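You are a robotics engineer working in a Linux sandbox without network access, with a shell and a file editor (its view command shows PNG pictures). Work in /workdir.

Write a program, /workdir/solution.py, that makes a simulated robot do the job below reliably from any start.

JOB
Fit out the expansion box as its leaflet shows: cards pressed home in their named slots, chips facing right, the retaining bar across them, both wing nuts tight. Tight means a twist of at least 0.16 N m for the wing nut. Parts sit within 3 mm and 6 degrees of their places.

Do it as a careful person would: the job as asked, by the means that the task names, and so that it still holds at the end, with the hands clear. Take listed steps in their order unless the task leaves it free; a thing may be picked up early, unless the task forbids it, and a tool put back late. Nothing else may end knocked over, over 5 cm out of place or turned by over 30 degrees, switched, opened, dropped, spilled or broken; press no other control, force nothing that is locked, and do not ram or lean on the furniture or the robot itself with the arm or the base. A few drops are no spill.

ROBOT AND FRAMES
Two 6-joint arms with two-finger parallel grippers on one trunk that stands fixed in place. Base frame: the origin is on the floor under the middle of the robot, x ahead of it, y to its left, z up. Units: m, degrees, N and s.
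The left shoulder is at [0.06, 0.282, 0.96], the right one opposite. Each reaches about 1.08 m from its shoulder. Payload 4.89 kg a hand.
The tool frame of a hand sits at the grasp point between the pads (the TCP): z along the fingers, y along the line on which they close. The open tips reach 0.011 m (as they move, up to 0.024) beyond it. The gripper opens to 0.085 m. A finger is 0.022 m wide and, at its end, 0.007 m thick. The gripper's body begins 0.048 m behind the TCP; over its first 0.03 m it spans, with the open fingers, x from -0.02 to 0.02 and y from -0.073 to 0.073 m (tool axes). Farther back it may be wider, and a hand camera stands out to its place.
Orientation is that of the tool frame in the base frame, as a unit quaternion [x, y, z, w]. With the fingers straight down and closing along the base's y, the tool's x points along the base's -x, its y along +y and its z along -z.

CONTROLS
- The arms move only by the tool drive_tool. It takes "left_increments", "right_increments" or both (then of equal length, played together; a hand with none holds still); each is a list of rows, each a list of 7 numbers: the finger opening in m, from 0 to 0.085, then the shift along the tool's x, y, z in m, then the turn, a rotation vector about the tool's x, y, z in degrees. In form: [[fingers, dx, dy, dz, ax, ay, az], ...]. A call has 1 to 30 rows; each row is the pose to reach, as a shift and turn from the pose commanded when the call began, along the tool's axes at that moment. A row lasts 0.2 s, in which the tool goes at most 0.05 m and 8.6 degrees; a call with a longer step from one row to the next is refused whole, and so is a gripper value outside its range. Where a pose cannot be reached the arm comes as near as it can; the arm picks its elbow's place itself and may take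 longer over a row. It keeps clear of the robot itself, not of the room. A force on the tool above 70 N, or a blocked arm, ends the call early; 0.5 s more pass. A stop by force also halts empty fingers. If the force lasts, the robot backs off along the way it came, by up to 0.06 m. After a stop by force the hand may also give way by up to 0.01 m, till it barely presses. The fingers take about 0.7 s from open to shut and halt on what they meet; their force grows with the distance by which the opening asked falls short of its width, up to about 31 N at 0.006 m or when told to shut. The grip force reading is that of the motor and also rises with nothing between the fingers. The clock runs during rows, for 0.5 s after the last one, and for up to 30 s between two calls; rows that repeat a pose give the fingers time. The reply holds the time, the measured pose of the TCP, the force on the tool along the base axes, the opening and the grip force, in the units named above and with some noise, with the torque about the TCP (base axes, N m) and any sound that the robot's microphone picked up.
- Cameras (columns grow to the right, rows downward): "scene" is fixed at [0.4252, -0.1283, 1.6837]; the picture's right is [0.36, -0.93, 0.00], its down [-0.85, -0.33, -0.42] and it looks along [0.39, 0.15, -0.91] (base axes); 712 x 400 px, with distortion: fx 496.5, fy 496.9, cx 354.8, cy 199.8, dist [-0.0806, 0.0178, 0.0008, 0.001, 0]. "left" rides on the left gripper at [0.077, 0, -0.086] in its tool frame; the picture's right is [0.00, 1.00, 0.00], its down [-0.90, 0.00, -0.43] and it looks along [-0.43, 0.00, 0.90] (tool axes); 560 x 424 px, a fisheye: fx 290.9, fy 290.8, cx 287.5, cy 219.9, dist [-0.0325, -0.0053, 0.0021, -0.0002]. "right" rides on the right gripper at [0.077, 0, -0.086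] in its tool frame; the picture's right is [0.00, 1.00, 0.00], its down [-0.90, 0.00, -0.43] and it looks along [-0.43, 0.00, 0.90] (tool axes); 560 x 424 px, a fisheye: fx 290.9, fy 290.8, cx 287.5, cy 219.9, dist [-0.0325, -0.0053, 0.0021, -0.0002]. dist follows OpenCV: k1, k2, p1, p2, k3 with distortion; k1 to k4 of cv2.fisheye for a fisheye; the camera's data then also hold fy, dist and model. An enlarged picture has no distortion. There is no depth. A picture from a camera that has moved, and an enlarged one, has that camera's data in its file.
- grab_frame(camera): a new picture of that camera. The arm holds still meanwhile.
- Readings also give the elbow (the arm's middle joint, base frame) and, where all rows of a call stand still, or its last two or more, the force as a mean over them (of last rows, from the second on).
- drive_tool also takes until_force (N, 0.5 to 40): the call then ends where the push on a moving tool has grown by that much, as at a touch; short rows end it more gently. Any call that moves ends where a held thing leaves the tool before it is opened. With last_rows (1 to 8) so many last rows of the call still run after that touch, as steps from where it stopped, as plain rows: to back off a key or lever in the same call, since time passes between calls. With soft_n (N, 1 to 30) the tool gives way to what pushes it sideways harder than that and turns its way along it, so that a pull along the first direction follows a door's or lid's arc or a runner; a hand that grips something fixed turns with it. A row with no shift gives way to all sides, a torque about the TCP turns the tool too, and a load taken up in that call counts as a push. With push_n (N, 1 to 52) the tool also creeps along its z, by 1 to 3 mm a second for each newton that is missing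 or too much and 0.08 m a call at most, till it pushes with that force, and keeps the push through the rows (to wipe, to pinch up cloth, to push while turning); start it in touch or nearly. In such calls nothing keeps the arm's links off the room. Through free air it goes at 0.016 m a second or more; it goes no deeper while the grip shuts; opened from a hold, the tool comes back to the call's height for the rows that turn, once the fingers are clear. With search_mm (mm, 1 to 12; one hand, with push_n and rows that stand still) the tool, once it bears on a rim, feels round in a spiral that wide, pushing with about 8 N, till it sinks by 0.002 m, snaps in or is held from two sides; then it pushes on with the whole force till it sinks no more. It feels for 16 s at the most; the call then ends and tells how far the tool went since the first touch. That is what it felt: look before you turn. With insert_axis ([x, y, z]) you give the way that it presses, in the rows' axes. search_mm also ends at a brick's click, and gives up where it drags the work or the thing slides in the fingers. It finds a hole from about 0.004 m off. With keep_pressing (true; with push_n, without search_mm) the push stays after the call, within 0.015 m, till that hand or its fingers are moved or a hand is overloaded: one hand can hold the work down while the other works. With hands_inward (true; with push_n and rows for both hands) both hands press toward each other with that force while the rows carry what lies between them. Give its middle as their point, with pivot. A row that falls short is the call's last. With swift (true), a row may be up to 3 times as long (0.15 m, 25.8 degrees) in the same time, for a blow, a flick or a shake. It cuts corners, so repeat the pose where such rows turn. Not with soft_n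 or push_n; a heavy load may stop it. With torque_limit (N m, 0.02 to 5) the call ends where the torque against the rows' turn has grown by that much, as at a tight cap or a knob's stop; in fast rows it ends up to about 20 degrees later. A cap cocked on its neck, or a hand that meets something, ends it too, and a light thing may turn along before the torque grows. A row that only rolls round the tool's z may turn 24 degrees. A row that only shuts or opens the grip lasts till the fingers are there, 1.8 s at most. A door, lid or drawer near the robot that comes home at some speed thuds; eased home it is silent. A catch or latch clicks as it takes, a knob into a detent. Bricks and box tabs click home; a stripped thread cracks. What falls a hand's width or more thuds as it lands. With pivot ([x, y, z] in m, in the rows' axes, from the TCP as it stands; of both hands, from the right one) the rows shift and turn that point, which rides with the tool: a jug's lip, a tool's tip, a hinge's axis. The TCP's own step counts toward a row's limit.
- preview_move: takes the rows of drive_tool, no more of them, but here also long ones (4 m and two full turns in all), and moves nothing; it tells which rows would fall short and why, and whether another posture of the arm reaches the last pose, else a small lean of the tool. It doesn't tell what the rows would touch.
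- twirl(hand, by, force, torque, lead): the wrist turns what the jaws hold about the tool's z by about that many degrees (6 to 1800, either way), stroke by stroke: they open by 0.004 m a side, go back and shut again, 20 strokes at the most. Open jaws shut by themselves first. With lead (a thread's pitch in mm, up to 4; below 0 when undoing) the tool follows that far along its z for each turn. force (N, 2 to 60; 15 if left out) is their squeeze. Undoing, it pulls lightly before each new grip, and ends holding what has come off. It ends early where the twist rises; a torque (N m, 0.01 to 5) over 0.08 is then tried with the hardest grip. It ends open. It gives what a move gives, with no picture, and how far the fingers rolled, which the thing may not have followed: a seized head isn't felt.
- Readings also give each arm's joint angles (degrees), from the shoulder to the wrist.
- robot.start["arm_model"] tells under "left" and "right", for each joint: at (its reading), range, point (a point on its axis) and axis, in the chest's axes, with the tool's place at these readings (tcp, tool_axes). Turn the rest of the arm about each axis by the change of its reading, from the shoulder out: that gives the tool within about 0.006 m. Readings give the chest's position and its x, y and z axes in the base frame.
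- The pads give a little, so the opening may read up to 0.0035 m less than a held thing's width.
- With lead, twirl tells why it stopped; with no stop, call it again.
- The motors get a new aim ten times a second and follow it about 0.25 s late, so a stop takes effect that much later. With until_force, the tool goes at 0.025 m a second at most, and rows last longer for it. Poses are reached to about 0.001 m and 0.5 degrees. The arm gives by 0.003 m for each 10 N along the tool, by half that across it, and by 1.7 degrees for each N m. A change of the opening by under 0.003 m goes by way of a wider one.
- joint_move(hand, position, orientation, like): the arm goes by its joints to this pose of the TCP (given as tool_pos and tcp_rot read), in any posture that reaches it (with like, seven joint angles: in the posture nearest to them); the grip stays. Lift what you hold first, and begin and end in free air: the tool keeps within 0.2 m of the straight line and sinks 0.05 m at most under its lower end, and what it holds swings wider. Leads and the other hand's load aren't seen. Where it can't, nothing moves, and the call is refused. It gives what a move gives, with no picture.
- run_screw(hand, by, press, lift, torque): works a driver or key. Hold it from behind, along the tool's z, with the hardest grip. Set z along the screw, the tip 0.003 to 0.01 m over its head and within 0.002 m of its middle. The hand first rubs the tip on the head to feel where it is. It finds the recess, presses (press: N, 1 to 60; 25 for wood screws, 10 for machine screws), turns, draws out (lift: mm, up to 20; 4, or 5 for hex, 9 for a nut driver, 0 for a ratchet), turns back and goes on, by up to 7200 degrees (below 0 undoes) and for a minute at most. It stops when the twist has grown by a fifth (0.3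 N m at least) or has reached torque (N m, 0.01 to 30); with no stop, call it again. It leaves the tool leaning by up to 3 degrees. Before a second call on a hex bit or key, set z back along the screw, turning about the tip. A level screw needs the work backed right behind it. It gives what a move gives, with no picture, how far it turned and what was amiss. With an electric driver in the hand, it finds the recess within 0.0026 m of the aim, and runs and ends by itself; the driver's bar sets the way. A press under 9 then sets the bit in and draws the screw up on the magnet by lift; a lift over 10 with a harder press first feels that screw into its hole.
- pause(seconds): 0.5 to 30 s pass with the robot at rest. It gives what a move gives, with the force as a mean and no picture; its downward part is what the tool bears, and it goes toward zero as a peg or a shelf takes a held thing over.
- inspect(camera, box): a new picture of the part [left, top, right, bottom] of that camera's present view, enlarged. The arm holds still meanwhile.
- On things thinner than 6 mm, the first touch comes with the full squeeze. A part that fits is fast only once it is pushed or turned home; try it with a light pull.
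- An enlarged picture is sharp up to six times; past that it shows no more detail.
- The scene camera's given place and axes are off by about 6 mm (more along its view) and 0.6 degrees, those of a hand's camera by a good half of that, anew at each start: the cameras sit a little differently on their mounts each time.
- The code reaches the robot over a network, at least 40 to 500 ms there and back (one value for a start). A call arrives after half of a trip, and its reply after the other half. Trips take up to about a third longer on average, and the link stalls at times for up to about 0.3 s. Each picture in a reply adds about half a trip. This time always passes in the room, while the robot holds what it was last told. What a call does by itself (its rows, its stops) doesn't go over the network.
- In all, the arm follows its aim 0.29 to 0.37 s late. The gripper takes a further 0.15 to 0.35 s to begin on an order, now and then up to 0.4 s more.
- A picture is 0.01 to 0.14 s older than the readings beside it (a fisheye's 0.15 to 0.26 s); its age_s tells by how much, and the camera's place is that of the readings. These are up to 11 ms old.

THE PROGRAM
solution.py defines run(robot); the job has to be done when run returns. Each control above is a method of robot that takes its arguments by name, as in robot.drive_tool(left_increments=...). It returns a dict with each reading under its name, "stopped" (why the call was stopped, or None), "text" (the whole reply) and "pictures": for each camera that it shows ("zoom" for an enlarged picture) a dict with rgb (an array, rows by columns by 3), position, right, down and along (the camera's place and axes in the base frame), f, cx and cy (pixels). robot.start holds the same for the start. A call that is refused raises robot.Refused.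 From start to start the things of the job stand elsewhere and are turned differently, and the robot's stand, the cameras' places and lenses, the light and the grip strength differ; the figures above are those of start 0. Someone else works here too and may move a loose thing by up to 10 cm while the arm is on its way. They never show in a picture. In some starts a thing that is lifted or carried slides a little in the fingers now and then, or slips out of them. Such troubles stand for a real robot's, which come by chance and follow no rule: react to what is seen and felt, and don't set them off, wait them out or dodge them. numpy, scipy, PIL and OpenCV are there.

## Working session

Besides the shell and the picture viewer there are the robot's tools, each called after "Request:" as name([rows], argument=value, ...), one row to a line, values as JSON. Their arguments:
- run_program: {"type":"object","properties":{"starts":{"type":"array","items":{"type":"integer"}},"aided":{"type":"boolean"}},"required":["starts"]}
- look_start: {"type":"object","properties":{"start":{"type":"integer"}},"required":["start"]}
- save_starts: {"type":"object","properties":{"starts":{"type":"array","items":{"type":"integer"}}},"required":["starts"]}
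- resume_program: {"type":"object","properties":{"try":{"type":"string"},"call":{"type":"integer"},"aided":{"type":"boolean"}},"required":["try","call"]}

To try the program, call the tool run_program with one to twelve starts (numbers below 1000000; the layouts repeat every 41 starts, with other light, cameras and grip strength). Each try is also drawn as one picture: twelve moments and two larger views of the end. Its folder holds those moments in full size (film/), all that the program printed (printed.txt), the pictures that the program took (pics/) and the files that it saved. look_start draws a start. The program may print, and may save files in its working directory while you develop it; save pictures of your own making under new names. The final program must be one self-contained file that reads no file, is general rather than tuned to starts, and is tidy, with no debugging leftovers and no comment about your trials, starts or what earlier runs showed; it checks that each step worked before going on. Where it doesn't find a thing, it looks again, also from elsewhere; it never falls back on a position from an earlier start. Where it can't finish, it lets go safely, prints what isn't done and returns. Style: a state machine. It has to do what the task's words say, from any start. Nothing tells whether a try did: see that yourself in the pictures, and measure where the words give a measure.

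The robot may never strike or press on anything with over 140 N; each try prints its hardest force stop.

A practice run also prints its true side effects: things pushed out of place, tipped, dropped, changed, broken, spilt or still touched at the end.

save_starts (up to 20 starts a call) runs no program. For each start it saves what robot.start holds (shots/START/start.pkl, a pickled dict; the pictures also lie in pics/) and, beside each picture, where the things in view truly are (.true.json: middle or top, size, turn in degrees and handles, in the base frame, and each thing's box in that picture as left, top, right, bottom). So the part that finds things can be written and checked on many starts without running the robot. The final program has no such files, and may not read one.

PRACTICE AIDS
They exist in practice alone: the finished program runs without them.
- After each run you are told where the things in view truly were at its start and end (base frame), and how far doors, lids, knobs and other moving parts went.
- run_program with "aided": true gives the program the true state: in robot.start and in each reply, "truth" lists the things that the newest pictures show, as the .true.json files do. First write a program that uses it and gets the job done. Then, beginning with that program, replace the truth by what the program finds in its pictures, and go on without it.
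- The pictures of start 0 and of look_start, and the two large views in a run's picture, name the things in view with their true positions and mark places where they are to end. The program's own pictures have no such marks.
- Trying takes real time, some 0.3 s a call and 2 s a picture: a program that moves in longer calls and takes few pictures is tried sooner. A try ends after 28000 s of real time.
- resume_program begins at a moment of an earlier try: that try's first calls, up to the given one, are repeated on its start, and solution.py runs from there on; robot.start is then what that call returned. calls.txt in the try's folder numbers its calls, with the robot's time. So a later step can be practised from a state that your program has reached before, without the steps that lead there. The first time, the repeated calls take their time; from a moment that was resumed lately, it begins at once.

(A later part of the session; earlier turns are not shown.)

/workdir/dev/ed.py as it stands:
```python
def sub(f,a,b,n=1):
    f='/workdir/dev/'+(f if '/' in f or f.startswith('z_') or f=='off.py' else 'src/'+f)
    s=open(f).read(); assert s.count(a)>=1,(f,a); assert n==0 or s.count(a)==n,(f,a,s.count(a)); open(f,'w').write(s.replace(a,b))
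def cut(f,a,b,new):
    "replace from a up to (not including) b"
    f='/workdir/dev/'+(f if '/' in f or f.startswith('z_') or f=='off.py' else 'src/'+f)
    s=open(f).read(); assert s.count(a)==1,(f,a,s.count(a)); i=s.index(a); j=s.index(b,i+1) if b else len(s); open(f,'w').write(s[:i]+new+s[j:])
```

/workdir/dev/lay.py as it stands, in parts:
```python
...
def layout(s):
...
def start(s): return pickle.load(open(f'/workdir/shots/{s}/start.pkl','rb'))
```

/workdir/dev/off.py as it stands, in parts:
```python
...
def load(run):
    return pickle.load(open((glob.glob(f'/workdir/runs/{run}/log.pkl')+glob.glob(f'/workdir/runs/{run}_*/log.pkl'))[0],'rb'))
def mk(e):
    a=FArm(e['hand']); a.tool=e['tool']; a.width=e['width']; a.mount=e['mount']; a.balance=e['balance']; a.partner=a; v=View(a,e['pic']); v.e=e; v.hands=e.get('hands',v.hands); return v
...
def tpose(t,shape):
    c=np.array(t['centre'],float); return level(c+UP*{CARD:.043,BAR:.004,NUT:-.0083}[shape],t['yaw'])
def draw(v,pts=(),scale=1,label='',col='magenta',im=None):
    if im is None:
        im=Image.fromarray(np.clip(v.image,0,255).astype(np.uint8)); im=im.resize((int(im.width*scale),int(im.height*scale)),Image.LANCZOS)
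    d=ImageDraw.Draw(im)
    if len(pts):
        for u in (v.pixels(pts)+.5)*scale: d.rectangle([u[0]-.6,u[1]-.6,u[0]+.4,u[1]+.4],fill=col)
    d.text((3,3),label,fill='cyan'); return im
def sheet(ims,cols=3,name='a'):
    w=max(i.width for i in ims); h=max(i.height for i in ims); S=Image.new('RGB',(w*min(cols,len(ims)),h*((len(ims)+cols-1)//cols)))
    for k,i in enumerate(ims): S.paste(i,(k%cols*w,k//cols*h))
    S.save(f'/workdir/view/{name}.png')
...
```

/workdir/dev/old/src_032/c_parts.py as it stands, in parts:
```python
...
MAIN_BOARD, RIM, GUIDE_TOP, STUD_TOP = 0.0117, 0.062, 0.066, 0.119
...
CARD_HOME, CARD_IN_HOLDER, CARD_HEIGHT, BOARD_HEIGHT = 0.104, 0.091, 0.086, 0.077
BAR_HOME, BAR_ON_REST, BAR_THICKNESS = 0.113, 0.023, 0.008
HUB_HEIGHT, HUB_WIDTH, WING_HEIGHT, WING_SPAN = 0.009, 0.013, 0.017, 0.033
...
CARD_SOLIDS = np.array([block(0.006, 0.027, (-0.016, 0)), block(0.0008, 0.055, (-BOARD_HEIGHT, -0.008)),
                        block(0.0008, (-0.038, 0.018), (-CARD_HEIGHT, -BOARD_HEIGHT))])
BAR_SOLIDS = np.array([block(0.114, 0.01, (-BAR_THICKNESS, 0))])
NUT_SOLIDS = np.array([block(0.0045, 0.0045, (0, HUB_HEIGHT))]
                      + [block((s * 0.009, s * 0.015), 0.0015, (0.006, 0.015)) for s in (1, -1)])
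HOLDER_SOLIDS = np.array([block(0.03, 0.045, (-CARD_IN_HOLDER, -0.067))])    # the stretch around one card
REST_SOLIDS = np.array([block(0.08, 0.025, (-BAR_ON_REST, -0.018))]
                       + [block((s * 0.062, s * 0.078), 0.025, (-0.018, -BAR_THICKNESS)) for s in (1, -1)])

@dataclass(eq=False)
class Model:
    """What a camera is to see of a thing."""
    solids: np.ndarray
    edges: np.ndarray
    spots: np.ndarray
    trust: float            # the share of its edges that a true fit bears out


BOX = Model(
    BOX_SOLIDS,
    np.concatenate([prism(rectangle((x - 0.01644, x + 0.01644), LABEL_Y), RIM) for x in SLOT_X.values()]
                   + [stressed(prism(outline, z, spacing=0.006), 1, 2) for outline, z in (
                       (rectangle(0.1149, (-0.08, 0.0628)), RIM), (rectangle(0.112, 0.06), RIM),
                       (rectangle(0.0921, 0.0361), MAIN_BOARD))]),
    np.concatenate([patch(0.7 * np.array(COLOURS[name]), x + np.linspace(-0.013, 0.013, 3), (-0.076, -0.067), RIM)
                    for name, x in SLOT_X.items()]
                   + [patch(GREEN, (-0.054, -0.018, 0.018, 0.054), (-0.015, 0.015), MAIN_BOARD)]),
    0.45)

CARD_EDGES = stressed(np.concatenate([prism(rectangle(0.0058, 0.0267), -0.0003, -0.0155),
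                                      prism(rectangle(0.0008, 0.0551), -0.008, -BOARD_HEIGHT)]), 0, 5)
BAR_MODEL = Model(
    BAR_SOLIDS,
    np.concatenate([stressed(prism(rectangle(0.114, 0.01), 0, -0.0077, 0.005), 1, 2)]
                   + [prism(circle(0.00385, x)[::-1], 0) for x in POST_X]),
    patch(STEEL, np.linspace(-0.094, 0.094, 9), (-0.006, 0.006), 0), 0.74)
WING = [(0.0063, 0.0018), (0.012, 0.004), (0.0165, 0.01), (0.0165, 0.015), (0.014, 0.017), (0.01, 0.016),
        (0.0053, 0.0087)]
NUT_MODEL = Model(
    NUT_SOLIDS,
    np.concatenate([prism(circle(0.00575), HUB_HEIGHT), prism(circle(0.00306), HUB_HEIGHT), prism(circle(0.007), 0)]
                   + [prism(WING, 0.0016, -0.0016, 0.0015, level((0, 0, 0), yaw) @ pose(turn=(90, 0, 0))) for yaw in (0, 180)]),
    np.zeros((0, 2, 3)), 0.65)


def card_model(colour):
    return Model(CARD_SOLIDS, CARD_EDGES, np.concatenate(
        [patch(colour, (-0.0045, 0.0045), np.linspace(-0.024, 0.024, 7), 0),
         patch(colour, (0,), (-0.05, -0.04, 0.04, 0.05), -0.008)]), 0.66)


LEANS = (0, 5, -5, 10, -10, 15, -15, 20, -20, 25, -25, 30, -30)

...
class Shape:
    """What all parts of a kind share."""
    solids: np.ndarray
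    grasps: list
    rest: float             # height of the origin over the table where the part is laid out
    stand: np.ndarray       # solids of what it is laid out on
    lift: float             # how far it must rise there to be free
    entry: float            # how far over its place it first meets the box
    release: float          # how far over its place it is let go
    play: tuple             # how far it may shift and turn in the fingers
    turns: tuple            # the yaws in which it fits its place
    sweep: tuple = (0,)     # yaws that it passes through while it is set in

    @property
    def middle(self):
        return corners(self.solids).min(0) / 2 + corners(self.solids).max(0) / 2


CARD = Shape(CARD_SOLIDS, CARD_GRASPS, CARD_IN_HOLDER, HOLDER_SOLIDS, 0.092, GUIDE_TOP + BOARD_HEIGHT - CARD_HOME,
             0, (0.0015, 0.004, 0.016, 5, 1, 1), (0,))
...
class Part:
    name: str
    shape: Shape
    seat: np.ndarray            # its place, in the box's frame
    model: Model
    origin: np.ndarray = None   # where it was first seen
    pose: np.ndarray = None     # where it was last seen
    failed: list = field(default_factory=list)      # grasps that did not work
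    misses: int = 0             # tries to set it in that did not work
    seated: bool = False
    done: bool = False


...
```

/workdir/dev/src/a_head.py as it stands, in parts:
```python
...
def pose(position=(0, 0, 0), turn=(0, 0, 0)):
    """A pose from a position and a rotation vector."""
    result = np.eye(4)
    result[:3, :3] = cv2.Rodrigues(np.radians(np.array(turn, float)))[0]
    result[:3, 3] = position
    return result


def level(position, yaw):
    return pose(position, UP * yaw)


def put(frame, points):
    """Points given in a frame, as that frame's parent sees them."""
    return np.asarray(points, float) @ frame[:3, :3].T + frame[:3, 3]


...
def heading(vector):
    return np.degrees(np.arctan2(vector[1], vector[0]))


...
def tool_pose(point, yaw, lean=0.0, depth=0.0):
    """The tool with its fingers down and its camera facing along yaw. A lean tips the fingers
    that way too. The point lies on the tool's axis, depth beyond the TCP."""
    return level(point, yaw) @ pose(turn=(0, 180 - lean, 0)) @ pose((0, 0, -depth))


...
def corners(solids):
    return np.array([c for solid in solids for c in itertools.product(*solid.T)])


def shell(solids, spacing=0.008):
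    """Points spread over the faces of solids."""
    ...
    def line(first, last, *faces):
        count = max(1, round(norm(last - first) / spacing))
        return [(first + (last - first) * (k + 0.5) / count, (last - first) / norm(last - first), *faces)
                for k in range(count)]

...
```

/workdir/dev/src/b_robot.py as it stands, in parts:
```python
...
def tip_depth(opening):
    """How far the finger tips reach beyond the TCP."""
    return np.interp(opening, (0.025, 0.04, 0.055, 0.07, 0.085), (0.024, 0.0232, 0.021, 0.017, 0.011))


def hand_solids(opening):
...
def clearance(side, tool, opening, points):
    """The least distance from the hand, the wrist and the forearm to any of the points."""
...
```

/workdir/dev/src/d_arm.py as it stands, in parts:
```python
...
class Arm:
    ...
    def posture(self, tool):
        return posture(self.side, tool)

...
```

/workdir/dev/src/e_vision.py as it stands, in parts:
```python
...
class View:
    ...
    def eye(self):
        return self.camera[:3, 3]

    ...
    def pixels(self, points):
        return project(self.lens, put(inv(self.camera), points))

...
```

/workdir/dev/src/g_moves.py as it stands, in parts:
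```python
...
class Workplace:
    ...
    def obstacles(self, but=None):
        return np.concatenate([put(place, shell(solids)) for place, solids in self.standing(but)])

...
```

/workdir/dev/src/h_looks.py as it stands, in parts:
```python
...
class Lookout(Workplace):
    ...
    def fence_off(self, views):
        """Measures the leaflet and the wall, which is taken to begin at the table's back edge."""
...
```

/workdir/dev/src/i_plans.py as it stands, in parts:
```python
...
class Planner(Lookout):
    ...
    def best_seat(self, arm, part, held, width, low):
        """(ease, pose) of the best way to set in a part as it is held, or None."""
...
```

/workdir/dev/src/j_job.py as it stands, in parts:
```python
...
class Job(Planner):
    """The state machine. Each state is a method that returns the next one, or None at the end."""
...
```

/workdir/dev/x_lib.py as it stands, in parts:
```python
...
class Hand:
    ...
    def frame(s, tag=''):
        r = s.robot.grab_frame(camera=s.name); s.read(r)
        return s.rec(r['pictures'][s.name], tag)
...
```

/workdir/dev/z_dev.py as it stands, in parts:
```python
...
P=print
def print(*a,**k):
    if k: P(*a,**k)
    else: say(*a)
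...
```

```bash
cd /workdir/dev; cat off.py ed.py sv.py gal.py t8.py; ls /workdir /workdir/runs 2>/dev/null | head -80
```

```text
"offline harness: load the sources, make Views out of logs"
import glob,os,pickle,types,time,sys
SRC=sorted(os.path.basename(p) for p in glob.glob('/workdir/dev/src/[a-p]_*.py'))
for n in SRC: exec(compile(open('/workdir/dev/src/'+n).read(),n,'exec'))
from PIL import Image, ImageDraw
from geo import stack
np.set_printoptions(precision=4,suppress=True,linewidth=170)
class FArm:
    def __init__(s,name): s.name=name
def load(run):
    return pickle.load(open((glob.glob(f'/workdir/runs/{run}/log.pkl')+glob.glob(f'/workdir/runs/{run}_*/log.pkl'))[0],'rb'))
def mk(e):
    a=FArm(e['hand']); a.tool=e['tool']; a.width=e['width']; a.mount=e['mount']; a.balance=e['balance']; a.partner=a; v=View(a,e['pic']); v.e=e; v.hands=e.get('hands',v.hands); return v
def tr(e,name): return [t for t in e['truth'] if t['name']==name]
def tbox(L,e=None):
    for x in ([e] if e else [])+L:
        t=tr(x,'expansion box')
        if t: return level((*t[0]['centre'][:2],.74),t[0]['yaw'])@pose((0,.0085,0))
def tpose(t,shape):
    c=np.array(t['centre'],float); return level(c+UP*{CARD:.043,BAR:.004,NUT:-.0083}[shape],t['yaw'])
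def draw(v,pts=(),scale=1,label='',col='magenta',im=None):
    if im is None:
        im=Image.fromarray(np.clip(v.image,0,255).astype(np.uint8)); im=im.resize((int(im.width*scale),int(im.height*scale)),Image.LANCZOS)
    d=ImageDraw.Draw(im)
    if len(pts):
        for u in (v.pixels(pts)+.5)*scale: d.rectangle([u[0]-.6,u[1]-.6,u[0]+.4,u[1]+.4],fill=col)
    d.text((3,3),label,fill='cyan'); return im
def sheet(ims,cols=3,name='a'):
    w=max(i.width for i in ims); h=max(i.height for i in ims); S=Image.new('RGB',(w*min(cols,len(ims)),h*((len(ims)+cols-1)//cols)))
    for k,i in enumerate(ims): S.paste(i,(k%cols*w,k//cols*h))
    S.save(f'/workdir/view/{name}.png')
def model_of(name):
    return BOX if 'box' in name else BAR_MODEL if 'bar' in name else NUT_MODEL if 'nut' in name else card_model(COLOURS[name.split()[0]])
def fakejob(L,n):
    "a Job with the state of view n, roughly"
    import lay
    j=Job(types.SimpleNamespace(start=lay.start(0))); e=L[n]; j.box=e['box']; j.backdrop=e['backdrop']; return j
def sub(f,a,b,n=1):
    f='/workdir/dev/'+(f if '/' in f or f.startswith('z_') or f=='off.py' else 'src/'+f)
    s=open(f).read(); assert s.count(a)>=1,(f,a); assert n==0 or s.count(a)==n,(f,a,s.count(a)); open(f,'w').write(s.replace(a,b))
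def cut(f,a,b,new):
    "replace from a up to (not including) b"
    f='/workdir/dev/'+(f if '/' in f or f.startswith('z_') or f=='off.py' else 'src/'+f)
    s=open(f).read(); assert s.count(a)==1,(f,a,s.count(a)); i=s.index(a); j=s.index(b,i+1) if b else len(s); open(f,'w').write(s[:i]+new+s[j:])
"sv.py run v12 f30 ... : views, or fits drawn on their last view"
from off import *
L,F=load(sys.argv[1]); ims=[]; sc=float(os.environ.get('S',.75))
for a in sys.argv[2:]:
    if a[0]=='v': e=L[int(a[1:])]; ims.append(draw(mk(e),(),sc,a+' '+'/'.join(e['tag'][-3:-1])))
    else:
        f=F[int(a[1:])]; v=mk(L[f['views'][-1]]); v.arm.mount=f['mount']; m=model_of(f['name'])
        ims.append(draw(v,put(f['place'],visible(v,m,f['place'],f['blockers'])[:,0]),sc,f"{a} {f['name']} {f['share']:.2f}"))
sheet(ims,int(os.environ.get('C',3)))
from off import *
import re,ast
def galleries(pat='0[23]*'):
    out=[]
    for d in sorted(glob.glob(f'/workdir/runs/{pat}/dev.txt')):
        for l in open(d):
            m=re.search(r'LYING (\d+) (\{.*\})',l)
            if m: out.append((d.split('/')[-2],int(m[1]),ast.literal_eval(m[2])))
    return out
if __name__=='__main__':
    ims=[]
    G=galleries(sys.argv[1])
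    for run,n,t in G:
        L,F=load(run); print(run,n,t)
        for k in (1,2): ims.append(draw(mk(L[n+k]),(),.5,f"{run} v{n+k} {t['name']} {t['tilt']}"))
    sheet(ims,6)
from gal import *
ims=[]
G=galleries(sys.argv[1]); pick=[int(a) for a in sys.argv[2:]] or range(len(G))
for gi in pick:
    run,n,t=G[gi]
    L,F=load(run); e=L[n+1]; name=t['name']; shape=CARD if 'card' in name else BAR if 'bar' in name else NUT
    colour=COLOURS[name.split()[0]] if shape is CARD else STEEL
    box=e['box']; things=[(box,BOX_SOLIDS),(box,[block(1,1,(-.1,0))])]
    seen={}
    for x in L[n:n+5]:
        for u in x['truth']:
            if 'card' in u['name'] and 'holder' not in u['name'] and u['name']!=name: seen[u['name']]=u
    for u in seen.values():
        if u['tilt']<5:
            things.append((tpose(u,CARD),CARD_SOLIDS))
            if u['centre'][2]<.795: things.append((tpose(u,CARD),HOLDER_SOLIDS))
    e['backdrop']=[(e['backdrop'][0][0]@pose(turn=(-12,0,0)),[block(.22,(0,.05),(0,.31))])]; alike=[(box,BOX_SOLIDS)]+[(box,[block(.112,.06,(0,MAIN_BOARD))])]*(colour==GREEN)+e['backdrop']
    t0=time.time(); c0=Clue(mk(L[n]),colour,things,alike); bl=c0.blobs(shape.area)
    views=[mk(L[n+k]) for k in eval(os.environ.get('V','1,2,3'))]; clues=[Clue(v,colour,things,alike) for v in views]; t1=time.time()
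    if not bl: print(gi,run,'no blob'); bl=[np.array(t['centre'])]
    bl.sort(key=lambda b:norm(b-t['centre'])); P=hunt_loose(clues,shape,bl[0],shape.radius+.02); t2=time.time()
    fits=[locate(views,shape.loose,p,(.003,.003,.003,3,3,3),things) for p in P]; t3=time.time()
    cov=[sum(c.cover(shape.grains,p[None])[0]*.24**2 for c in clues)/shape.area/3 for p,_ in fits]
    p,sh=max(fits,key=lambda f:f[1])
    print(gi,run,name,t['tilt'],'blobs',len(bl),((bl[0]-t['centre'])*1000).round(),'err',((put(p,shape.middle)-t['centre'])*1000).round(1),'tilt',round(np.degrees(np.arccos(p[2,2]))),[f'{f[1]:.2f}/{c:.2f}/{np.degrees(np.arccos(f[0][2,2])):.0f}' for f,c in zip(fits,cov)],f'{t1-t0:.1f} {t2-t1:.1f} {t3-t2:.1f}s')
    ims.append(draw(views[0],put(p,visible(views[0],shape.loose,p,things)[:,0]),.6,f'{gi} {sh:.2f}'))
sheet(ims,5)
/workdir:
__pycache__
dev
mont.py
pics
runs
shots
solution.py
start0
tab.py
view

/workdir/runs:
024_start1
024_start7
024_start8
025_start1
025_start10
025_start11
025_start12
025_start8
025_start9
026_start0
027_start1
027_start13
027_start3
027_start6
028_start10
028_start11
028_start13
028_start14
028_start15
028_start2
028_start22
028_start3
028_start31
028_start4
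028_start7
028_start8
029_start10
029_start11
029_start13
029_start15
029_start2
029_start3
029_start7
029_start8
030_start10
030_start11
030_start13
030_start14
030_start15
030_start2
030_start22
030_start3
030_start31
030_start4
030_start7
030_start8
031_start13
031_start14
031_start15
031_start3
032_start11
032_start12
032_start16
032_start20
032_start3
032_start37
032_start5
032_start9
```

View /workdir/start0/pics/000_scene.png

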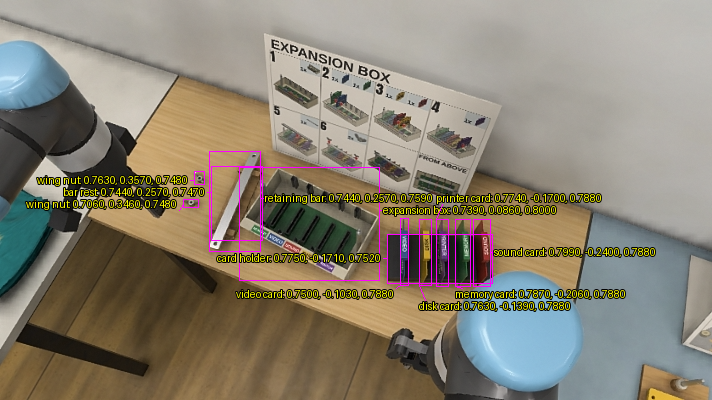

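```bash
cd /workdir/dev; cat lay.py; ls /workdir/shots | head -50; ls /workdir/runs/030_start11; cat /workdir/runs/032_start11/dev.txt | tail -30; cat t_plan2.py
```

```text
import json,pickle,numpy as np,os
def layout(s):
    th={}
    for c in ['scene','left','right']:
        for t in json.load(open(f'/workdir/shots/{s}/pics/000_{c}.true.json'))['things']:
            th[(t['name'],tuple(t['centre']))]=t
    T={}
    for k,t in sorted(th.items()): T.setdefault(t['name'],[]).append(t)
    b=T['expansion box'][0]; a=np.radians(b['yaw']); b['origin']=np.array(b['centre'][:2])+0.0085*np.array([-np.sin(a),np.cos(a)])
    return T
def start(s): return pickle.load(open(f'/workdir/shots/{s}/start.pkl','rb'))
0
1
10
11
12
13
14
15
16
17
18
19
2
20
21
22
23
24
25
26
27
28
29
3
30
31
32
33
34
35
36
37
38
39
4
5
6
7
8
9
calls.txt
dev.txt
film
film.png
log.pkl
pics
printed.txt
solution.py
0s c0 find_box memory card left
8s c4 survey memory card left
138s c93 the memory card is in place
147s c99 fit21 v30 search/examine_card/read_card right video card share 0.93 moved [ 0.3 -0.1 -0.8] [-0.3  0.2 -0.1] err [ 0.6  1.1 -1.1] yaw -0.4 tilt 0.4/2
159s c103 fit22 v31 pick/take/measure left video card share 0.86 moved [-0.3 -0.5  0.2] [0.0 0.1 0.6] err [ 1.1  0.7 -0.9] yaw 0.2 tilt 0.4/2
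182s c120 fit25 v34 carry/measure_held/measure right video card share 0.76 moved [ 0.0  0.5 -6.6] [-0.7 -0.1  0.5] err [ 0.3  0.1 -0.5] yaw 0.8 tilt 0.4/0
216s c145 the video card is in place
230s c152 fit30 v41 search/examine_card/read_card right sound card share 0.95 moved [-0.4 -0.1 -0.6] [-0.5 -2.7 -0.3] err [ 0.4  1.2 -1.1] yaw -0.4 tilt 2.7/2
289s c197 the sound card is in place
343s c239 the disk card is in place
364s c254 hand_over printer card right
383s c263 take_back printer card right
451s c313 the printer card is in place
490s c336 heard: thud
490s c336 TROUBLE carry DROPPED on purpose
561s c384 the retaining bar is in place
570s c390 TROUBLE pick no hand can grasp the left wing nut
580s c398 TROUBLE pick no hand can grasp the left wing nut
590s c406 TROUBLE pick no hand can grasp the left wing nut
600s c414 TROUBLE pick no hand can grasp the left wing nut
609s c422 TROUBLE pick no hand can grasp the left wing nut
619s c430 TROUBLE pick no hand can grasp the left wing nut
628s c438 TROUBLE pick no hand can grasp the left wing nut
632s c440 give_up left wing nut left
632s c440 finish left wing nut left
exec(''.join(open(f'src/{n}.py').read() for n in ('a_head','b_robot','c_parts')))
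from lay import *
for s in range(40):
    T=layout(s); b=T['expansion box'][0]; B=level((*b['origin'],.74),b['yaw'])
    for n in COLOURS:
        if n+' card' not in T: continue
        c=T[n+' card'][0]; A=level((*c['centre'][:2],.831),c['yaw']); G=B@pose((SLOT_X[n],0,CARD_HOME)); o={}
        for h,sd in SIDES.items():
            for g in CARD_GRASPS:
                a,bb=A@g.tool,G@g.tool
                ps=[posture(sd,t) for t in (a,shifted(a,UP*.09),bb,shifted(bb,UP*.09))]
                sl=min(p.slack for p in ps)
                if sl>.01:
                    key=(h[0],abs(ps[0].roll)>90); v=(g.cost-min(sl,.03)*20,round(g.cost*40),int(sl*1000),round(ps[0].roll,1),round(ps[2].roll,1))
                    o[key]=min(o.get(key,v),v)
        if not any(max(abs(v[3]),abs(v[4]))<170 for v in o.values()): print(s,n,{k:v[1:] for k,v in o.items()})
```

```bash
cd /workdir/dev; python3 -c "
from lay import *
for s in range(40):
    T=layout(s); b=T['expansion box'][0]
    print(s, 'box',np.round(b['origin'],3),b['yaw'],'nuts',[(t['centre'][:2],t['yaw']) for t in T.get('wing nut',[])],'bar',[(t['centre'][:2],t['yaw']) for t in T.get('retaining bar',[])])
print(T.keys())
"; python3 -c "
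import json;print(json.load(open('/workdir/shots/11/pics/000_scene.true.json')).keys())"
```

```text
0 box [0.747 0.085] -97.0 nuts [([0.706, 0.346], -75.0), ([0.763, 0.357], 61.0)] bar [([0.744, 0.257], 5.0)]
1 box [ 0.849 -0.021] -85.0 nuts [([0.765, 0.298], 0.0), ([0.962, 0.296], -12.0)] bar [([0.84, 0.172], -11.0)]
2 box [0.775 0.001] -85.0 nuts [([0.776, 0.292], 145.0), ([0.82, 0.418], 149.0)] bar [([0.719, 0.186], 17.0)]
3 box [ 0.807 -0.016] -97.0 nuts [([0.782, 0.342], 32.0), ([0.979, 0.222], 35.0)] bar [([0.776, 0.179], 4.0)]
4 box [0.742 0.005] -100.0 nuts [([0.668, 0.376], -56.0), ([0.821, 0.28], -69.0)] bar [([0.752, 0.205], -3.0)]
5 box [0.72  0.066] -87.0 nuts [([0.699, 0.42], 35.0), ([0.788, 0.44], 0.0)] bar [([0.764, 0.288], -5.0)]
6 box [ 0.516 -0.497] -139.0 nuts [([0.643, -0.226], -46.0), ([0.728, -0.201], -110.0)] bar [([0.723, -0.364], -49.0)]
7 box [0.73  0.061] 96.0 nuts [([0.682, 0.333], 1.0), ([0.733, 0.38], -31.0)] bar [([0.821, 0.283], -1.0)]
8 box [ 0.756 -0.055] -77.0 nuts [([0.727, 0.289], 142.0), ([0.864, 0.361], -99.0)] bar [([0.733, 0.121], 4.0)]
9 box [ 0.771 -0.101] -82.0 nuts [([0.867, 0.186], -161.0), ([0.942, 0.244], -115.0)] bar [([0.826, 0.115], -4.0)]
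10 box [0.818 0.019] 105.0 nuts [([0.737, 0.302], 90.0), ([0.97, 0.328], -79.0)] bar [([0.885, 0.228], -1.0)]
11 box [0.797 0.104] -65.0 nuts [([0.743, 0.432], -69.0), ([0.983, 0.366], 23.0)] bar [([0.812, 0.352], -10.0)]
12 box [ 0.866 -0.086] -101.0 nuts [([0.837, 0.265], -65.0), ([0.889, 0.182], 58.0)] bar [([0.858, 0.107], -11.0)]
13 box [0.459 0.514] -139.0 nuts [([0.245, 0.713], 132.0), ([0.277, 0.759], -171.0)] bar [([0.342, 0.609], 49.0)]
14 box [ 0.728 -0.015] -101.0 nuts [([0.7, 0.361], 136.0), ([0.941, 0.268], -31.0)] bar [([0.755, 0.182], 2.0)]
15 box [ 0.482 -0.489] -42.0 nuts [([0.703, -0.282], -88.0), ([0.812, -0.325], 119.0)] bar [([0.582, -0.377], -75.0)]
16 box [ 0.791 -0.029] -89.0 nuts [([0.769, 0.227], 16.0), ([0.983, 0.166], -49.0)] bar [([0.803, 0.155], -1.0)]
17 box [ 0.501 -0.529] -127.0 nuts [([0.742, -0.206], -49.0), ([0.779, -0.3], -116.0)] bar [([0.649, -0.354], -42.0)]
18 box [0.739 0.085] -109.0 nuts [([0.738, 0.412], 88.0), ([0.863, 0.442], -79.0)] bar [([0.764, 0.286], 11.0)]
19 box [ 0.732 -0.084] -78.0 nuts [([0.802, 0.225], 138.0), ([0.908, 0.233], 15.0)] bar [([0.743, 0.105], -6.0)]
20 box [ 0.692 -0.06 ] -93.0 nuts [([0.7, 0.278], -3.0), ([0.853, 0.189], 159.0)] bar [([0.74, 0.127], 4.0)]
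21 box [ 0.743 -0.053] -74.0 nuts [([0.639, 0.255], 124.0), ([0.791, 0.234], 101.0)] bar [([0.739, 0.129], 9.0)]
22 box [0.502 0.49 ] -51.0 nuts [([0.237, 0.739], -142.0), ([0.366, 0.786], -30.0)] bar [([0.35, 0.622], 72.0)]
23 box [0.764 0.025] -109.0 nuts [([0.749, 0.345], -48.0), ([0.87, 0.276], 113.0)] bar [([0.718, 0.245], -21.0)]
24 box [0.864 0.041] -102.0 nuts [([0.776, 0.441], 21.0), ([0.936, 0.431], -36.0)] bar [([0.858, 0.311], 6.0)]
25 box [ 0.827 -0.008] -75.0 nuts [([0.742, 0.304], 116.0), ([0.837, 0.266], 131.0)] bar [([0.807, 0.188], 9.0)]
26 box [ 0.734 -0.015] -91.0 nuts [([0.664, 0.296], -3.0), ([0.75, 0.378], 24.0)] bar [([0.864, 0.22], 1.0)]
27 box [ 0.886 -0.003] -93.0 nuts [([0.769, 0.348], -85.0), ([0.947, 0.406], -21.0)] bar [([0.893, 0.249], -12.0)]
28 box [ 0.467 -0.532] -123.0 nuts [([0.599, -0.255], -85.0), ([0.729, -0.358], -90.0)] bar [([0.588, -0.374], -67.0)]
29 box [0.751 0.077] -81.0 nuts [([0.695, 0.377], 122.0), ([0.782, 0.372], -62.0)] bar [([0.765, 0.265], 0.0)]
30 box [0.752 0.112] -104.0 nuts [([0.705, 0.461], 119.0), ([0.912, 0.393], 33.0)] bar [([0.731, 0.346], 7.0)]
31 box [0.791 0.144] 88.0 nuts [([0.824, 0.424], 14.0), ([0.864, 0.461], 5.0)] bar [([0.863, 0.352], -14.0)]
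32 box [0.75  0.105] -93.0 nuts [([0.702, 0.376], -35.0), ([0.855, 0.377], 171.0)] bar [([0.839, 0.297], -5.0)]
33 box [ 0.733 -0.046] 117.0 nuts [([0.681, 0.317], -173.0), ([0.886, 0.255], -40.0)] bar [([0.749, 0.152], -3.0)]
34 box [ 0.678 -0.079] -89.0 nuts [([0.609, 0.301], 35.0), ([0.695, 0.288], -173.0)] bar [([0.714, 0.129], 18.0)]
35 box [0.831 0.151] -85.0 nuts [([0.852, 0.451], 110.0), ([1.02, 0.466], 142.0)] bar [([0.808, 0.355], -20.0)]
36 box [ 0.827 -0.005] -94.0 nuts [([0.794, 0.264], 59.0), ([0.799, 0.334], -1.0)] bar [([0.84, 0.18], -6.0)]
37 box [0.784 0.096] -91.0 nuts [([0.77, 0.409], 170.0), ([0.957, 0.448], 177.0)] bar [([0.798, 0.277], -12.0)]
38 box [0.794 0.058] 92.0 nuts [([0.749, 0.43], 46.0), ([0.813, 0.34], -117.0)] bar [([0.84, 0.24], 0.0)]
39 box [0.79 0.05] -109.0 nuts [([0.833, 0.423], -151.0), ([0.884, 0.356], 171.0)] bar [([0.761, 0.271], 3.0)]
dict_keys(['bar rest', 'card holder', 'disk card', 'expansion box', 'gate plate', 'memory card', 'microswitch', 'printer card', 'retaining bar', 'sound card', 'stick shaft', 'video card', 'wing nut'])
dict_keys(['time_s', 'things'])
```

View /workdir/runs/030_start11/film.png

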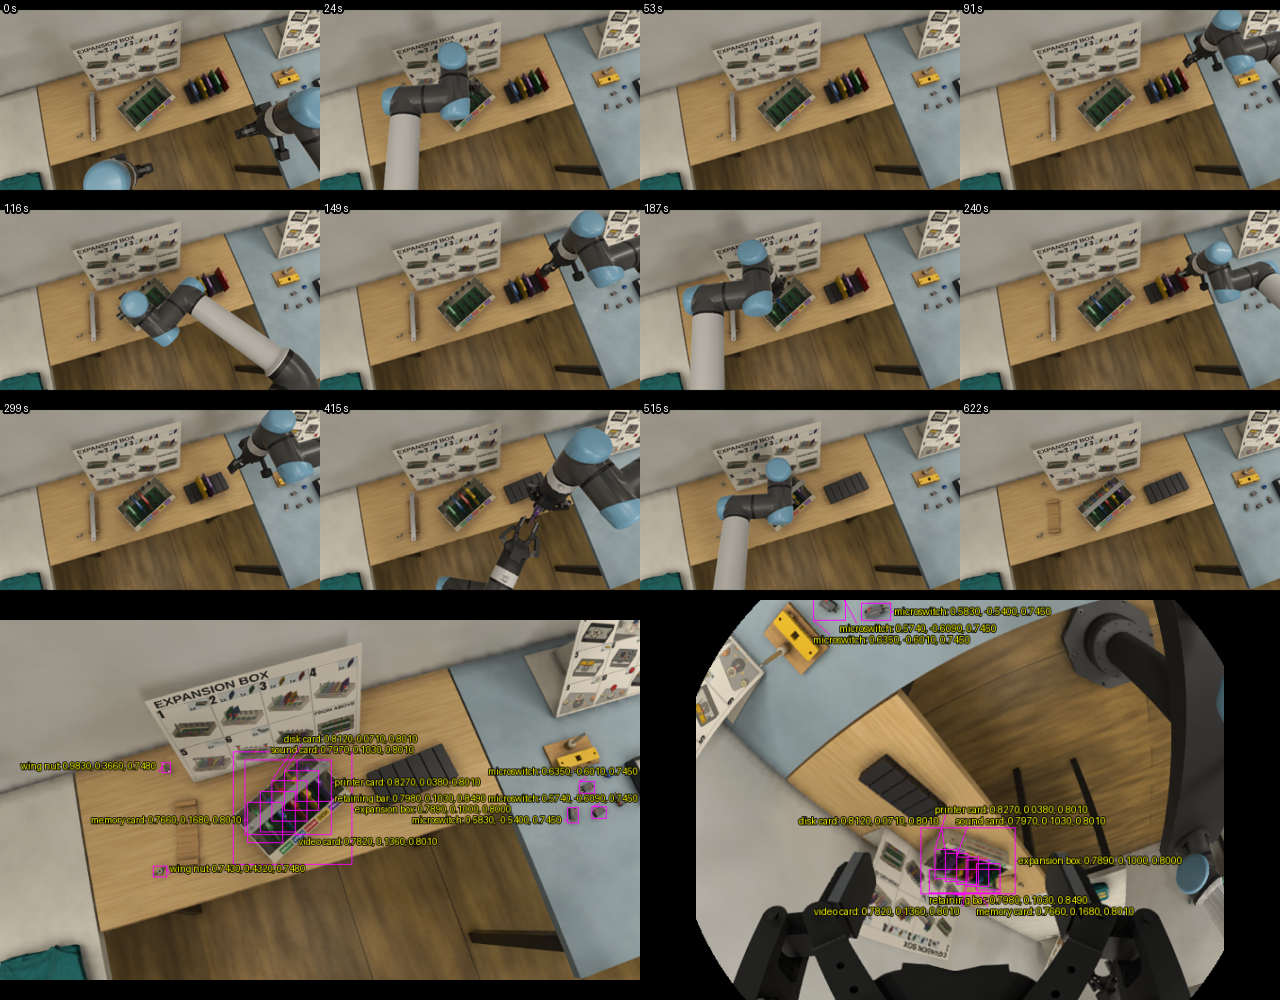

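```bash
cd /workdir/dev; cp -r src old/src_033; cat > e10.py <<'EOF'
from ed import *
cut('c_parts.py','LEANS = (0, 5, -5','@dataclass(eq=False)\nclass Shape','''@dataclass(eq=False)
class Grasp:
    tool: np.ndarray        # the tool's pose in the part's frame
    width: float            # of the part between the pads
    opening: float          # of the fingers as they come and go
    cost: float

    def hand(self, spacing=0.008):
        """Points on the hand, both shut and open, in the part's frame."""
        return put(self.tool, shell([*hand_solids(self.width), *hand_solids(self.opening)], spacing))


def grasps(point, yaw, leans, width, room, cost, sink=0.0, corner=0.0, frame=np.eye(4)):
    """Grasps from both sides of a part, with the camera either way. The finger tips pass the point by
    sink; where they lean, it lies by corner below their middle."""
    tools = [frame @ tool_pose(point, yaw, lean, tip_depth(width) - sink)
             @ pose((-corner * np.clip(lean / 15, -1, 1), 0, 0)) for lean in leans]
    return [Grasp(level((0, 0, 0), side) @ tool @ level((0, 0, 0), roll), width, width + room, cost)
            for tool in tools for side in (0, 180) for roll in (0, 180)]


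# Firm grasps serve to set a part in. Makeshift ones serve to take it up or to hold it for the other hand.
LEANS = range(0, 31, 5)
CARD_FIRM = [grasp for sink, cost in ((0.025, 0), (0.02, 0.1), (0.014, 0.3), (0.008, 0.6))
             for grasp in grasps((0, 0, -0.008), 90, LEANS, 0.012, 0.01, cost, sink)]
CARD_MAKESHIFT = (
    grasps((0, -0.027, -0.008), 90, (45, 60, 75, 90), 0.012, 0.012, 0.2, 0.018)             # an end of the handle
    + grasps((0, -0.055, -0.05), 90, (60, 75, 90, 105, 120), 0.0045, 0.018, 0.1, 0.024)     # a side of the board
    + grasps((0, -0.055, -0.077), 90, (120, 135, 150), 0.0045, 0.018, 0.3, 0.036)           # its corner
    + grasps((0, 0, -0.086), 90, (150, 165, 180), 0.0045, 0.018, 0.3, 0.032)                # its foot
    + grasps((0, 0, -0.0065), 0, (90, 105, 120, 135), 0.0534, 0.012, 0.3, 0.003, 0.011)     # the handle's length
    + grasps((0, 0, -0.006), 0, (0, 15, 30, 45, 60), 0.0534, 0.012, 0.5, 0, -0.0055)
    + grasps((0, 0, 0.002), 90, (0, 15, -15, 30, -30), 0.016, 0.012, 0.9, 0, 0.008,         # the handle's height
             pose((0, 0, -0.008), (0, 90, 0))))
BAR_FIRM = [grasp for z, reach, cost in ((-0.013, 0.047, 0), (-0.006, 0.075, 0.7)) for x in np.linspace(-reach, reach, 5)
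            for grasp in grasps((x, 0, z), 0, LEANS, 0.02, 0.016, cost + abs(x) * 5, 0, 0.008)]
BAR_MAKESHIFT = [grasp for x in np.linspace(-0.1, 0.1, 7)
                 for z, width, turn in ((-0.002, 0.02, 0), (-0.002, 0.02, 180), (-0.005, BAR_THICKNESS, 90))
                 for grasp in grasps((x, 0, z), 0, (0, 20, -20, 40, -40, 60, -60) if turn == 90 else (0, 20, 40, 60),
                                     width, 0.016, abs(x) * 5, 0, 0.008, pose((0, 0, -0.004), (turn, 0, 0)))]
NUT_FIRM = [grasp for yaw, width, cost in ((90, WING_SPAN, 0), (0, HUB_WIDTH, 0.3))
            for grasp in grasps((0, 0, 0.002), yaw, range(0, 41, 5), width, 0.013, cost, 0, 0.008)]
NUT_MAKESHIFT = [grasp for corner in (-0.007, 0, 0.007)
                 for grasp in grasps((0, 0, 0.0125), 90, range(45, 181, 15), WING_SPAN, 0.013, 0.1, 0.003, corner)]


''')
sub('c_parts.py','''    grasps: list
''','''    firm: list
    makeshift: list
''')
cut('c_parts.py','CARD = Shape(','@dataclass(eq=False)\nclass Part','''CARD = Shape(CARD_SOLIDS, LOOSE_CARD, CARD_FIRM, CARD_MAKESHIFT, CARD_IN_HOLDER, HOLDER_SOLIDS, lift=0.092,
             entry=GUIDE_TOP + BOARD_HEIGHT - CARD_HOME, release=0, play=(0.0015, 0.004, 0.016, 5, 1, 1), turns=(0,))
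BAR = Shape(BAR_SOLIDS, LOOSE_BAR, BAR_FIRM, BAR_MAKESHIFT, BAR_ON_REST, REST_SOLIDS, lift=0.03,
            entry=STUD_TOP + BAR_THICKNESS - BAR_HOME, release=0.006, play=(0.004, 0.0015, 0.012, 1.5, 6, 1),
            turns=(0, 180))
NUT = Shape(NUT_SOLIDS, LOOSE_NUT, NUT_FIRM, NUT_MAKESHIFT, 0, (), lift=0.03,
            entry=STUD_TOP - BAR_HOME, release=STUD_TOP - BAR_HOME, play=(0.0015, 0.003, 0.01, 10, 3, 3),
            turns=tuple(range(0, 360, 15)), sweep=(0, -45, -90))


''')
sub('c_parts.py','''    pose: np.ndarray = None     # where it was last seen
''','''    pose: np.ndarray = None     # where it is; None while that is not known
    lost: np.ndarray = None     # the point at which it went missing
''')
EOF
python3 e10.py; cat > real.py <<'EOF'
from off import *
def realjob(run,n=-1):
    "a Job rebuilt from a log: box, fence; parts from the truth"
    L,F=load(run); import lay
    j=Job(types.SimpleNamespace(start=lay.start(0))); e=L[n]; j.box=e['box']
    lv=[x for x in L if 'leaflet_views' in x['tag']][:3]; last={x['hand']:x for x in L}
    vs=[mk(dict(x,mount=last[x['hand']]['mount'])) for x in lv]; j.fence_off([vs[1],vs[0],vs[2]])
    for a in j.arms: a.calibrated=True
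    T=lay.layout(int(run.split('start')[1])%41); j.T=T
    nuts=list(T['wing nut'])
    for p in j.parts:
        t=nuts.pop() if p.shape is NUT else T[p.name][0]
        p.pose=p.origin=tpose(t,p.shape)
        if len(p.shape.stand): j.stands.append((p.pose,p.shape.stand))
    return j,L
EOF
cat > t11.py <<'EOF'
from real import *
for run in sys.argv[1:]:
    j,L=realjob(run)
    for p in j.parts[:6]: p.seated=True
    p=j.parts[6]; low=j.obstacles(but=p); arm=j.arms[0]
    print(run,p.pose[:3,3],heading(p.pose[:3,0]),'wall',put(inv(j.wall),p.pose[:3,3]),'leaflet',put(inv(j.backdrop[0][0]),p.pose[:3,3]),j.backdrop[0][1][0].ravel())
    for g in NUT.firm:
        t=p.pose@g.tool; P=arm.posture(t); room=clearance(1,t,g.opening,j.fence); gap=clearance(1,t,g.opening,low); tab=put(t,corners(hand_solids(g.opening)))[:,2].min()-j.table
        if P.slack>-.005 and room>-.005: print(g.width,f'lean {np.degrees(np.arccos(-t[2,2])):.0f} dir {heading(t[:3,2]):.0f} cam {heading(t[:3,0]):.0f} slack {P.slack:.3f} roll {P.roll:.0f} room {room:.4f} gap {gap:.4f} tab {tab:.4f}', j.best_seat(arm,p,inv(g.tool),g.width,low) is not None)
EOF
python3 t11.py 032_start11 032_start3 032_start16 030_start10
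```

```text
032_start11 [0.983  0.366  0.7397] 23.0 wall [-0.2627 -0.0621  0.0001] leaflet [-0.2624  0.0585  0.0001] [-0.208   0.      0.      0.208   0.1001  0.0756]
0.033 lean 5 dir -67 cam 113 slack 0.010 roll 73 room -0.0047 gap 0.0341 tab 0.0026 True
0.033 lean 5 dir -67 cam -67 slack 0.010 roll -107 room -0.0047 gap 0.0341 tab 0.0026 True
0.033 lean 10 dir -67 cam 113 slack 0.019 roll 74 room -0.0024 gap 0.0326 tab 0.0023 True
0.033 lean 10 dir -67 cam -67 slack 0.019 roll -106 room -0.0024 gap 0.0326 tab 0.0023 True
0.033 lean 15 dir -67 cam 113 slack 0.027 roll 75 room -0.0003 gap 0.0312 tab 0.0025 True
0.033 lean 15 dir -67 cam -67 slack 0.027 roll -105 room -0.0003 gap 0.0312 tab 0.0025 True
0.033 lean 20 dir -67 cam 113 slack 0.036 roll 76 room 0.0016 gap 0.0285 tab 0.0022 True
0.033 lean 20 dir -67 cam -67 slack 0.036 roll -104 room 0.0016 gap 0.0285 tab 0.0022 True
0.033 lean 25 dir -67 cam 113 slack 0.044 roll 77 room 0.0016 gap 0.0260 tab 0.0019 True
0.033 lean 25 dir -67 cam -67 slack 0.044 roll -103 room 0.0016 gap 0.0260 tab 0.0019 True
0.033 lean 30 dir -67 cam 113 slack 0.051 roll 78 room 0.0027 gap 0.0237 tab 0.0017 True
0.033 lean 30 dir -67 cam -67 slack 0.051 roll -102 room 0.0027 gap 0.0237 tab 0.0017 True
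0.033 lean 35 dir -67 cam 113 slack 0.057 roll 79 room 0.0027 gap 0.0216 tab 0.0014 True
0.033 lean 35 dir -67 cam -67 slack 0.057 roll -101 room 0.0027 gap 0.0216 tab 0.0014 True
0.033 lean 40 dir -67 cam 113 slack 0.062 roll 80 room 0.0035 gap 0.0198 tab 0.0011 True
0.033 lean 40 dir -67 cam -67 slack 0.062 roll -100 room 0.0035 gap 0.0198 tab 0.0011 True
0.013 lean 0 dir 23 cam -157 slack 0.001 roll -18 room -0.0005 gap 0.0705 tab 0.0021 True
0.013 lean 0 dir -157 cam -157 slack 0.001 roll -18 room -0.0005 gap 0.0705 tab 0.0021 True
0.013 lean 20 dir 23 cam -157 slack 0.072 roll -19 room -0.0038 gap 0.0549 tab 0.0011 True
0.013 lean 20 dir 23 cam 23 slack 0.072 roll 161 room -0.0038 gap 0.0627 tab 0.0011 True
0.013 lean 25 dir 23 cam -157 slack 0.088 roll -19 room -0.0039 gap 0.0440 tab 0.0009 True
0.013 lean 25 dir 23 cam 23 slack 0.088 roll 161 room -0.0039 gap 0.0589 tab 0.0009 True
0.013 lean 30 dir 23 cam -157 slack 0.102 roll -18 room -0.0039 gap 0.0335 tab 0.0006 True
0.013 lean 30 dir 23 cam 23 slack 0.102 roll 162 room -0.0039 gap 0.0545 tab 0.0006 True
0.013 lean 35 dir 23 cam -157 slack 0.114 roll -18 room -0.0039 gap 0.0238 tab 0.0004 True
0.013 lean 35 dir 23 cam 23 slack 0.114 roll 162 room -0.0039 gap 0.0491 tab 0.0004 True
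0.013 lean 40 dir 23 cam -157 slack 0.124 roll -17 room -0.0039 gap 0.0158 tab 0.0002 True
0.013 lean 40 dir 23 cam 23 slack 0.124 roll 163 room -0.0039 gap 0.0404 tab 0.0002 True
032_start3 [0.979  0.222  0.7397] 35.0 wall [-0.2842 -0.0687 -0.0003] leaflet [-0.2848  0.0662 -0.0003] [-0.2105  0.      0.      0.2105  0.0978  0.0757]
0.033 lean 5 dir -55 cam 125 slack 0.000 roll 52 room 0.0096 gap 0.0643 tab 0.0023 True
0.033 lean 5 dir -55 cam -55 slack 0.000 roll -128 room -0.0021 gap 0.0643 tab 0.0023 True
0.033 lean 10 dir -55 cam 125 slack 0.015 roll 53 room 0.0096 gap 0.0633 tab 0.0020 True
0.033 lean 10 dir -55 cam -55 slack 0.015 roll -127 room 0.0050 gap 0.0633 tab 0.0020 True
0.033 lean 15 dir -55 cam 125 slack 0.029 roll 53 room 0.0096 gap 0.0624 tab 0.0022 True
0.033 lean 15 dir -55 cam -55 slack 0.029 roll -127 room 0.0096 gap 0.0624 tab 0.0022 True
0.033 lean 20 dir -55 cam 125 slack 0.044 roll 54 room 0.0107 gap 0.0600 tab 0.0019 True
0.033 lean 20 dir -55 cam -55 slack 0.044 roll -126 room 0.0107 gap 0.0600 tab 0.0019 True
0.033 lean 25 dir -55 cam 125 slack 0.058 roll 54 room 0.0112 gap 0.0576 tab 0.0016 True
0.033 lean 25 dir -55 cam -55 slack 0.058 roll -126 room 0.0112 gap 0.0576 tab 0.0016 True
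0.033 lean 30 dir -55 cam 125 slack 0.071 roll 54 room 0.0132 gap 0.0553 tab 0.0013 True
0.033 lean 30 dir -55 cam -55 slack 0.071 roll -126 room 0.0132 gap 0.0553 tab 0.0013 True
0.033 lean 35 dir -55 cam 125 slack 0.082 roll 54 room 0.0159 gap 0.0530 tab 0.0011 True
0.033 lean 35 dir -55 cam -55 slack 0.082 roll -126 room 0.0159 gap 0.0530 tab 0.0011 True
0.033 lean 40 dir -55 cam 125 slack 0.091 roll 53 room 0.0190 gap 0.0506 tab 0.0008 True
0.033 lean 40 dir -55 cam -55 slack 0.091 roll -127 room 0.0190 gap 0.0506 tab 0.0008 True
0.013 lean 5 dir 35 cam -145 slack -0.001 roll -40 room 0.0083 gap 0.0657 tab 0.0011 True
0.013 lean 10 dir 35 cam -145 slack 0.013 roll -40 room 0.0020 gap 0.0570 tab 0.0008 True
0.013 lean 10 dir 35 cam 35 slack 0.013 roll 140 room -0.0032 gap 0.0936 tab 0.0008 True
0.013 lean 15 dir 35 cam -145 slack 0.025 roll -40 room -0.0034 gap 0.0495 tab 0.0010 True
0.013 lean 15 dir 35 cam 35 slack 0.025 roll 140 room -0.0034 gap 0.0912 tab 0.0010 True
0.013 lean 30 dir 35 cam -145 slack 0.060 roll -40 room -0.0048 gap 0.0270 tab 0.0003 True
0.013 lean 30 dir 35 cam 35 slack 0.060 roll 140 room -0.0048 gap 0.0555 tab 0.0003 True
0.013 lean 35 dir 35 cam -145 slack 0.069 roll -40 room -0.0048 gap 0.0189 tab 0.0001 True
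0.013 lean 35 dir 35 cam 35 slack 0.069 roll 140 room -0.0048 gap 0.0405 tab 0.0001 True
0.013 lean 40 dir 35 cam -145 slack 0.075 roll -39 room -0.0048 gap 0.0089 tab -0.0001 True
0.013 lean 40 dir 35 cam 35 slack 0.075 roll 141 room -0.0048 gap 0.0265 tab -0.0001 True
032_start16 [0.983  0.166  0.7397] -49.00000000000001 wall [-0.2702 -0.0636 -0.0003] leaflet [-0.2708  0.0531 -0.0003] [-0.2116  0.      0.      0.2116  0.0971  0.0757]
0.013 lean 10 dir -49 cam 131 slack 0.002 roll 43 room 0.0084 gap 0.0507 tab 0.0008 True
0.013 lean 15 dir -49 cam 131 slack 0.018 roll 43 room 0.0108 gap 0.0496 tab 0.0010 True
0.013 lean 15 dir -49 cam -49 slack 0.018 roll -137 room 0.0006 gap 0.0496 tab 0.0010 True
0.013 lean 20 dir -49 cam 131 slack 0.035 roll 43 room 0.0139 gap 0.0468 tab 0.0007 True
0.013 lean 20 dir -49 cam -49 slack 0.035 roll -137 room 0.0106 gap 0.0468 tab 0.0007 True
0.013 lean 25 dir -49 cam 131 slack 0.051 roll 43 room 0.0174 gap 0.0439 tab 0.0005 True
0.013 lean 25 dir -49 cam -49 slack 0.051 roll -137 room 0.0126 gap 0.0439 tab 0.0005 True
0.013 lean 30 dir -49 cam 131 slack 0.065 roll 43 room 0.0208 gap 0.0411 tab 0.0002 True
0.013 lean 30 dir -49 cam -49 slack 0.065 roll -137 room 0.0208 gap 0.0411 tab 0.0002 True
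0.013 lean 35 dir -49 cam 131 slack 0.078 roll 43 room 0.0244 gap 0.0384 tab 0.0000 True
0.013 lean 35 dir -49 cam -49 slack 0.078 roll -137 room 0.0244 gap 0.0384 tab 0.0000 True
0.013 lean 40 dir -49 cam 131 slack 0.088 roll 42 room 0.0273 gap 0.0353 tab -0.0002 True
0.013 lean 40 dir -49 cam -49 slack 0.088 roll -138 room 0.0273 gap 0.0353 tab -0.0002 TrueTraceback (most recent call last):
  File "/workdir/dev/t11.py", line 3, in <module>
    j,L=realjob(run)
        ~~~~~~~^^^^^
  File "/workdir/dev/real.py", line 7, in realjob
    vs=[mk(dict(x,mount=last[x['hand']]['mount'])) for x in lv]; j.fence_off([vs[1],vs[0],vs[2]])
                                                                              ~~^^^
IndexError: list index out of range
```

```bash
cd /workdir/dev; python3 - <<'EOF'
from off import *
L,F=load('032_start11')
for i,e in enumerate(L):
    if 'side_views' in e['tag'] or 'hand_over' in e['tag'] or 'take_back' in e['tag']: print(i,e['tag'][-3:],e['hand'],e['part'],[round(float(h[1][4][0][1]*2),3) for h in e['hands']])
EOF
ls /workdir/runs/032_start11/pics | wc -l; ls /workdir/runs/032_start11/pics | head -20
```

```text
22 ['measure_held', 'side_views', 'view'] left memory card [0.085, 0.012]
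24 ['measure_held', 'side_views', 'view'] left memory card [0.085, 0.012]
33 ['measure_held', 'side_views', 'view'] right video card [0.085, 0.012]
35 ['measure_held', 'side_views', 'view'] right video card [0.085, 0.012]
45 ['measure_held', 'side_views', 'view'] left sound card [0.085, 0.012]
47 ['measure_held', 'side_views', 'view'] left sound card [0.085, 0.012]
56 ['measure_held', 'side_views', 'view'] left disk card [0.085, 0.011]
58 ['measure_held', 'side_views', 'view'] left disk card [0.085, 0.011]
66 ['measure_held', 'measure', 'view'] right printer card [0.011, 0.085]
67 ['take', 'measure', 'view'] right printer card [0.022, 0.006]
69 ['measure_held', 'side_views', 'view'] left printer card [0.085, 0.012]
71 ['measure_held', 'side_views', 'view'] left printer card [0.085, 0.012]
83 ['measure_held', 'side_views', 'view'] right retaining bar [0.085, 0.02]
85 ['measure_held', 'side_views', 'view'] right retaining bar [0.085, 0.02]
87 ['measure_held', 'side_views', 'view'] right retaining bar [0.085, 0.02]
212
000_left.json
000_left.png
000_right.json
000_right.png
000_scene.json
000_scene.png
005_left.json
005_left.png
010_left.json
010_left.png
013_left.json
013_left.png
017_left.json
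017_left.png
021_zoom.json
021_zoom.png
024_zoom.json
024_zoom.png
028_zoom.json
028_zoom.png
```

```bash
cd /workdir/dev; cat > t12.py <<'EOF'
from off import *
L,F=load(sys.argv[1]); ims=[]
for n in sys.argv[2:]:
    e=L[int(n)]; v=mk(e); T,S=e['hands'][1]; sc=1.3
    v.image=255*(np.clip(v.image,0,255)/255)**.55
    im=draw(v,(),sc,n); d=ImageDraw.Draw(im)
    for s in S:
        c=(v.pixels(put(T,corners([s])))+.5)*sc
        for a in range(8):
            for b in (1,2,4):
                if a&b==0: d.line([*c[a],*c[a|b]],fill='cyan')
    ims.append(im)
sheet(ims,2)
EOF
python3 t12.py 032_start11 24 35 85 67
```

```text
(no output)
```

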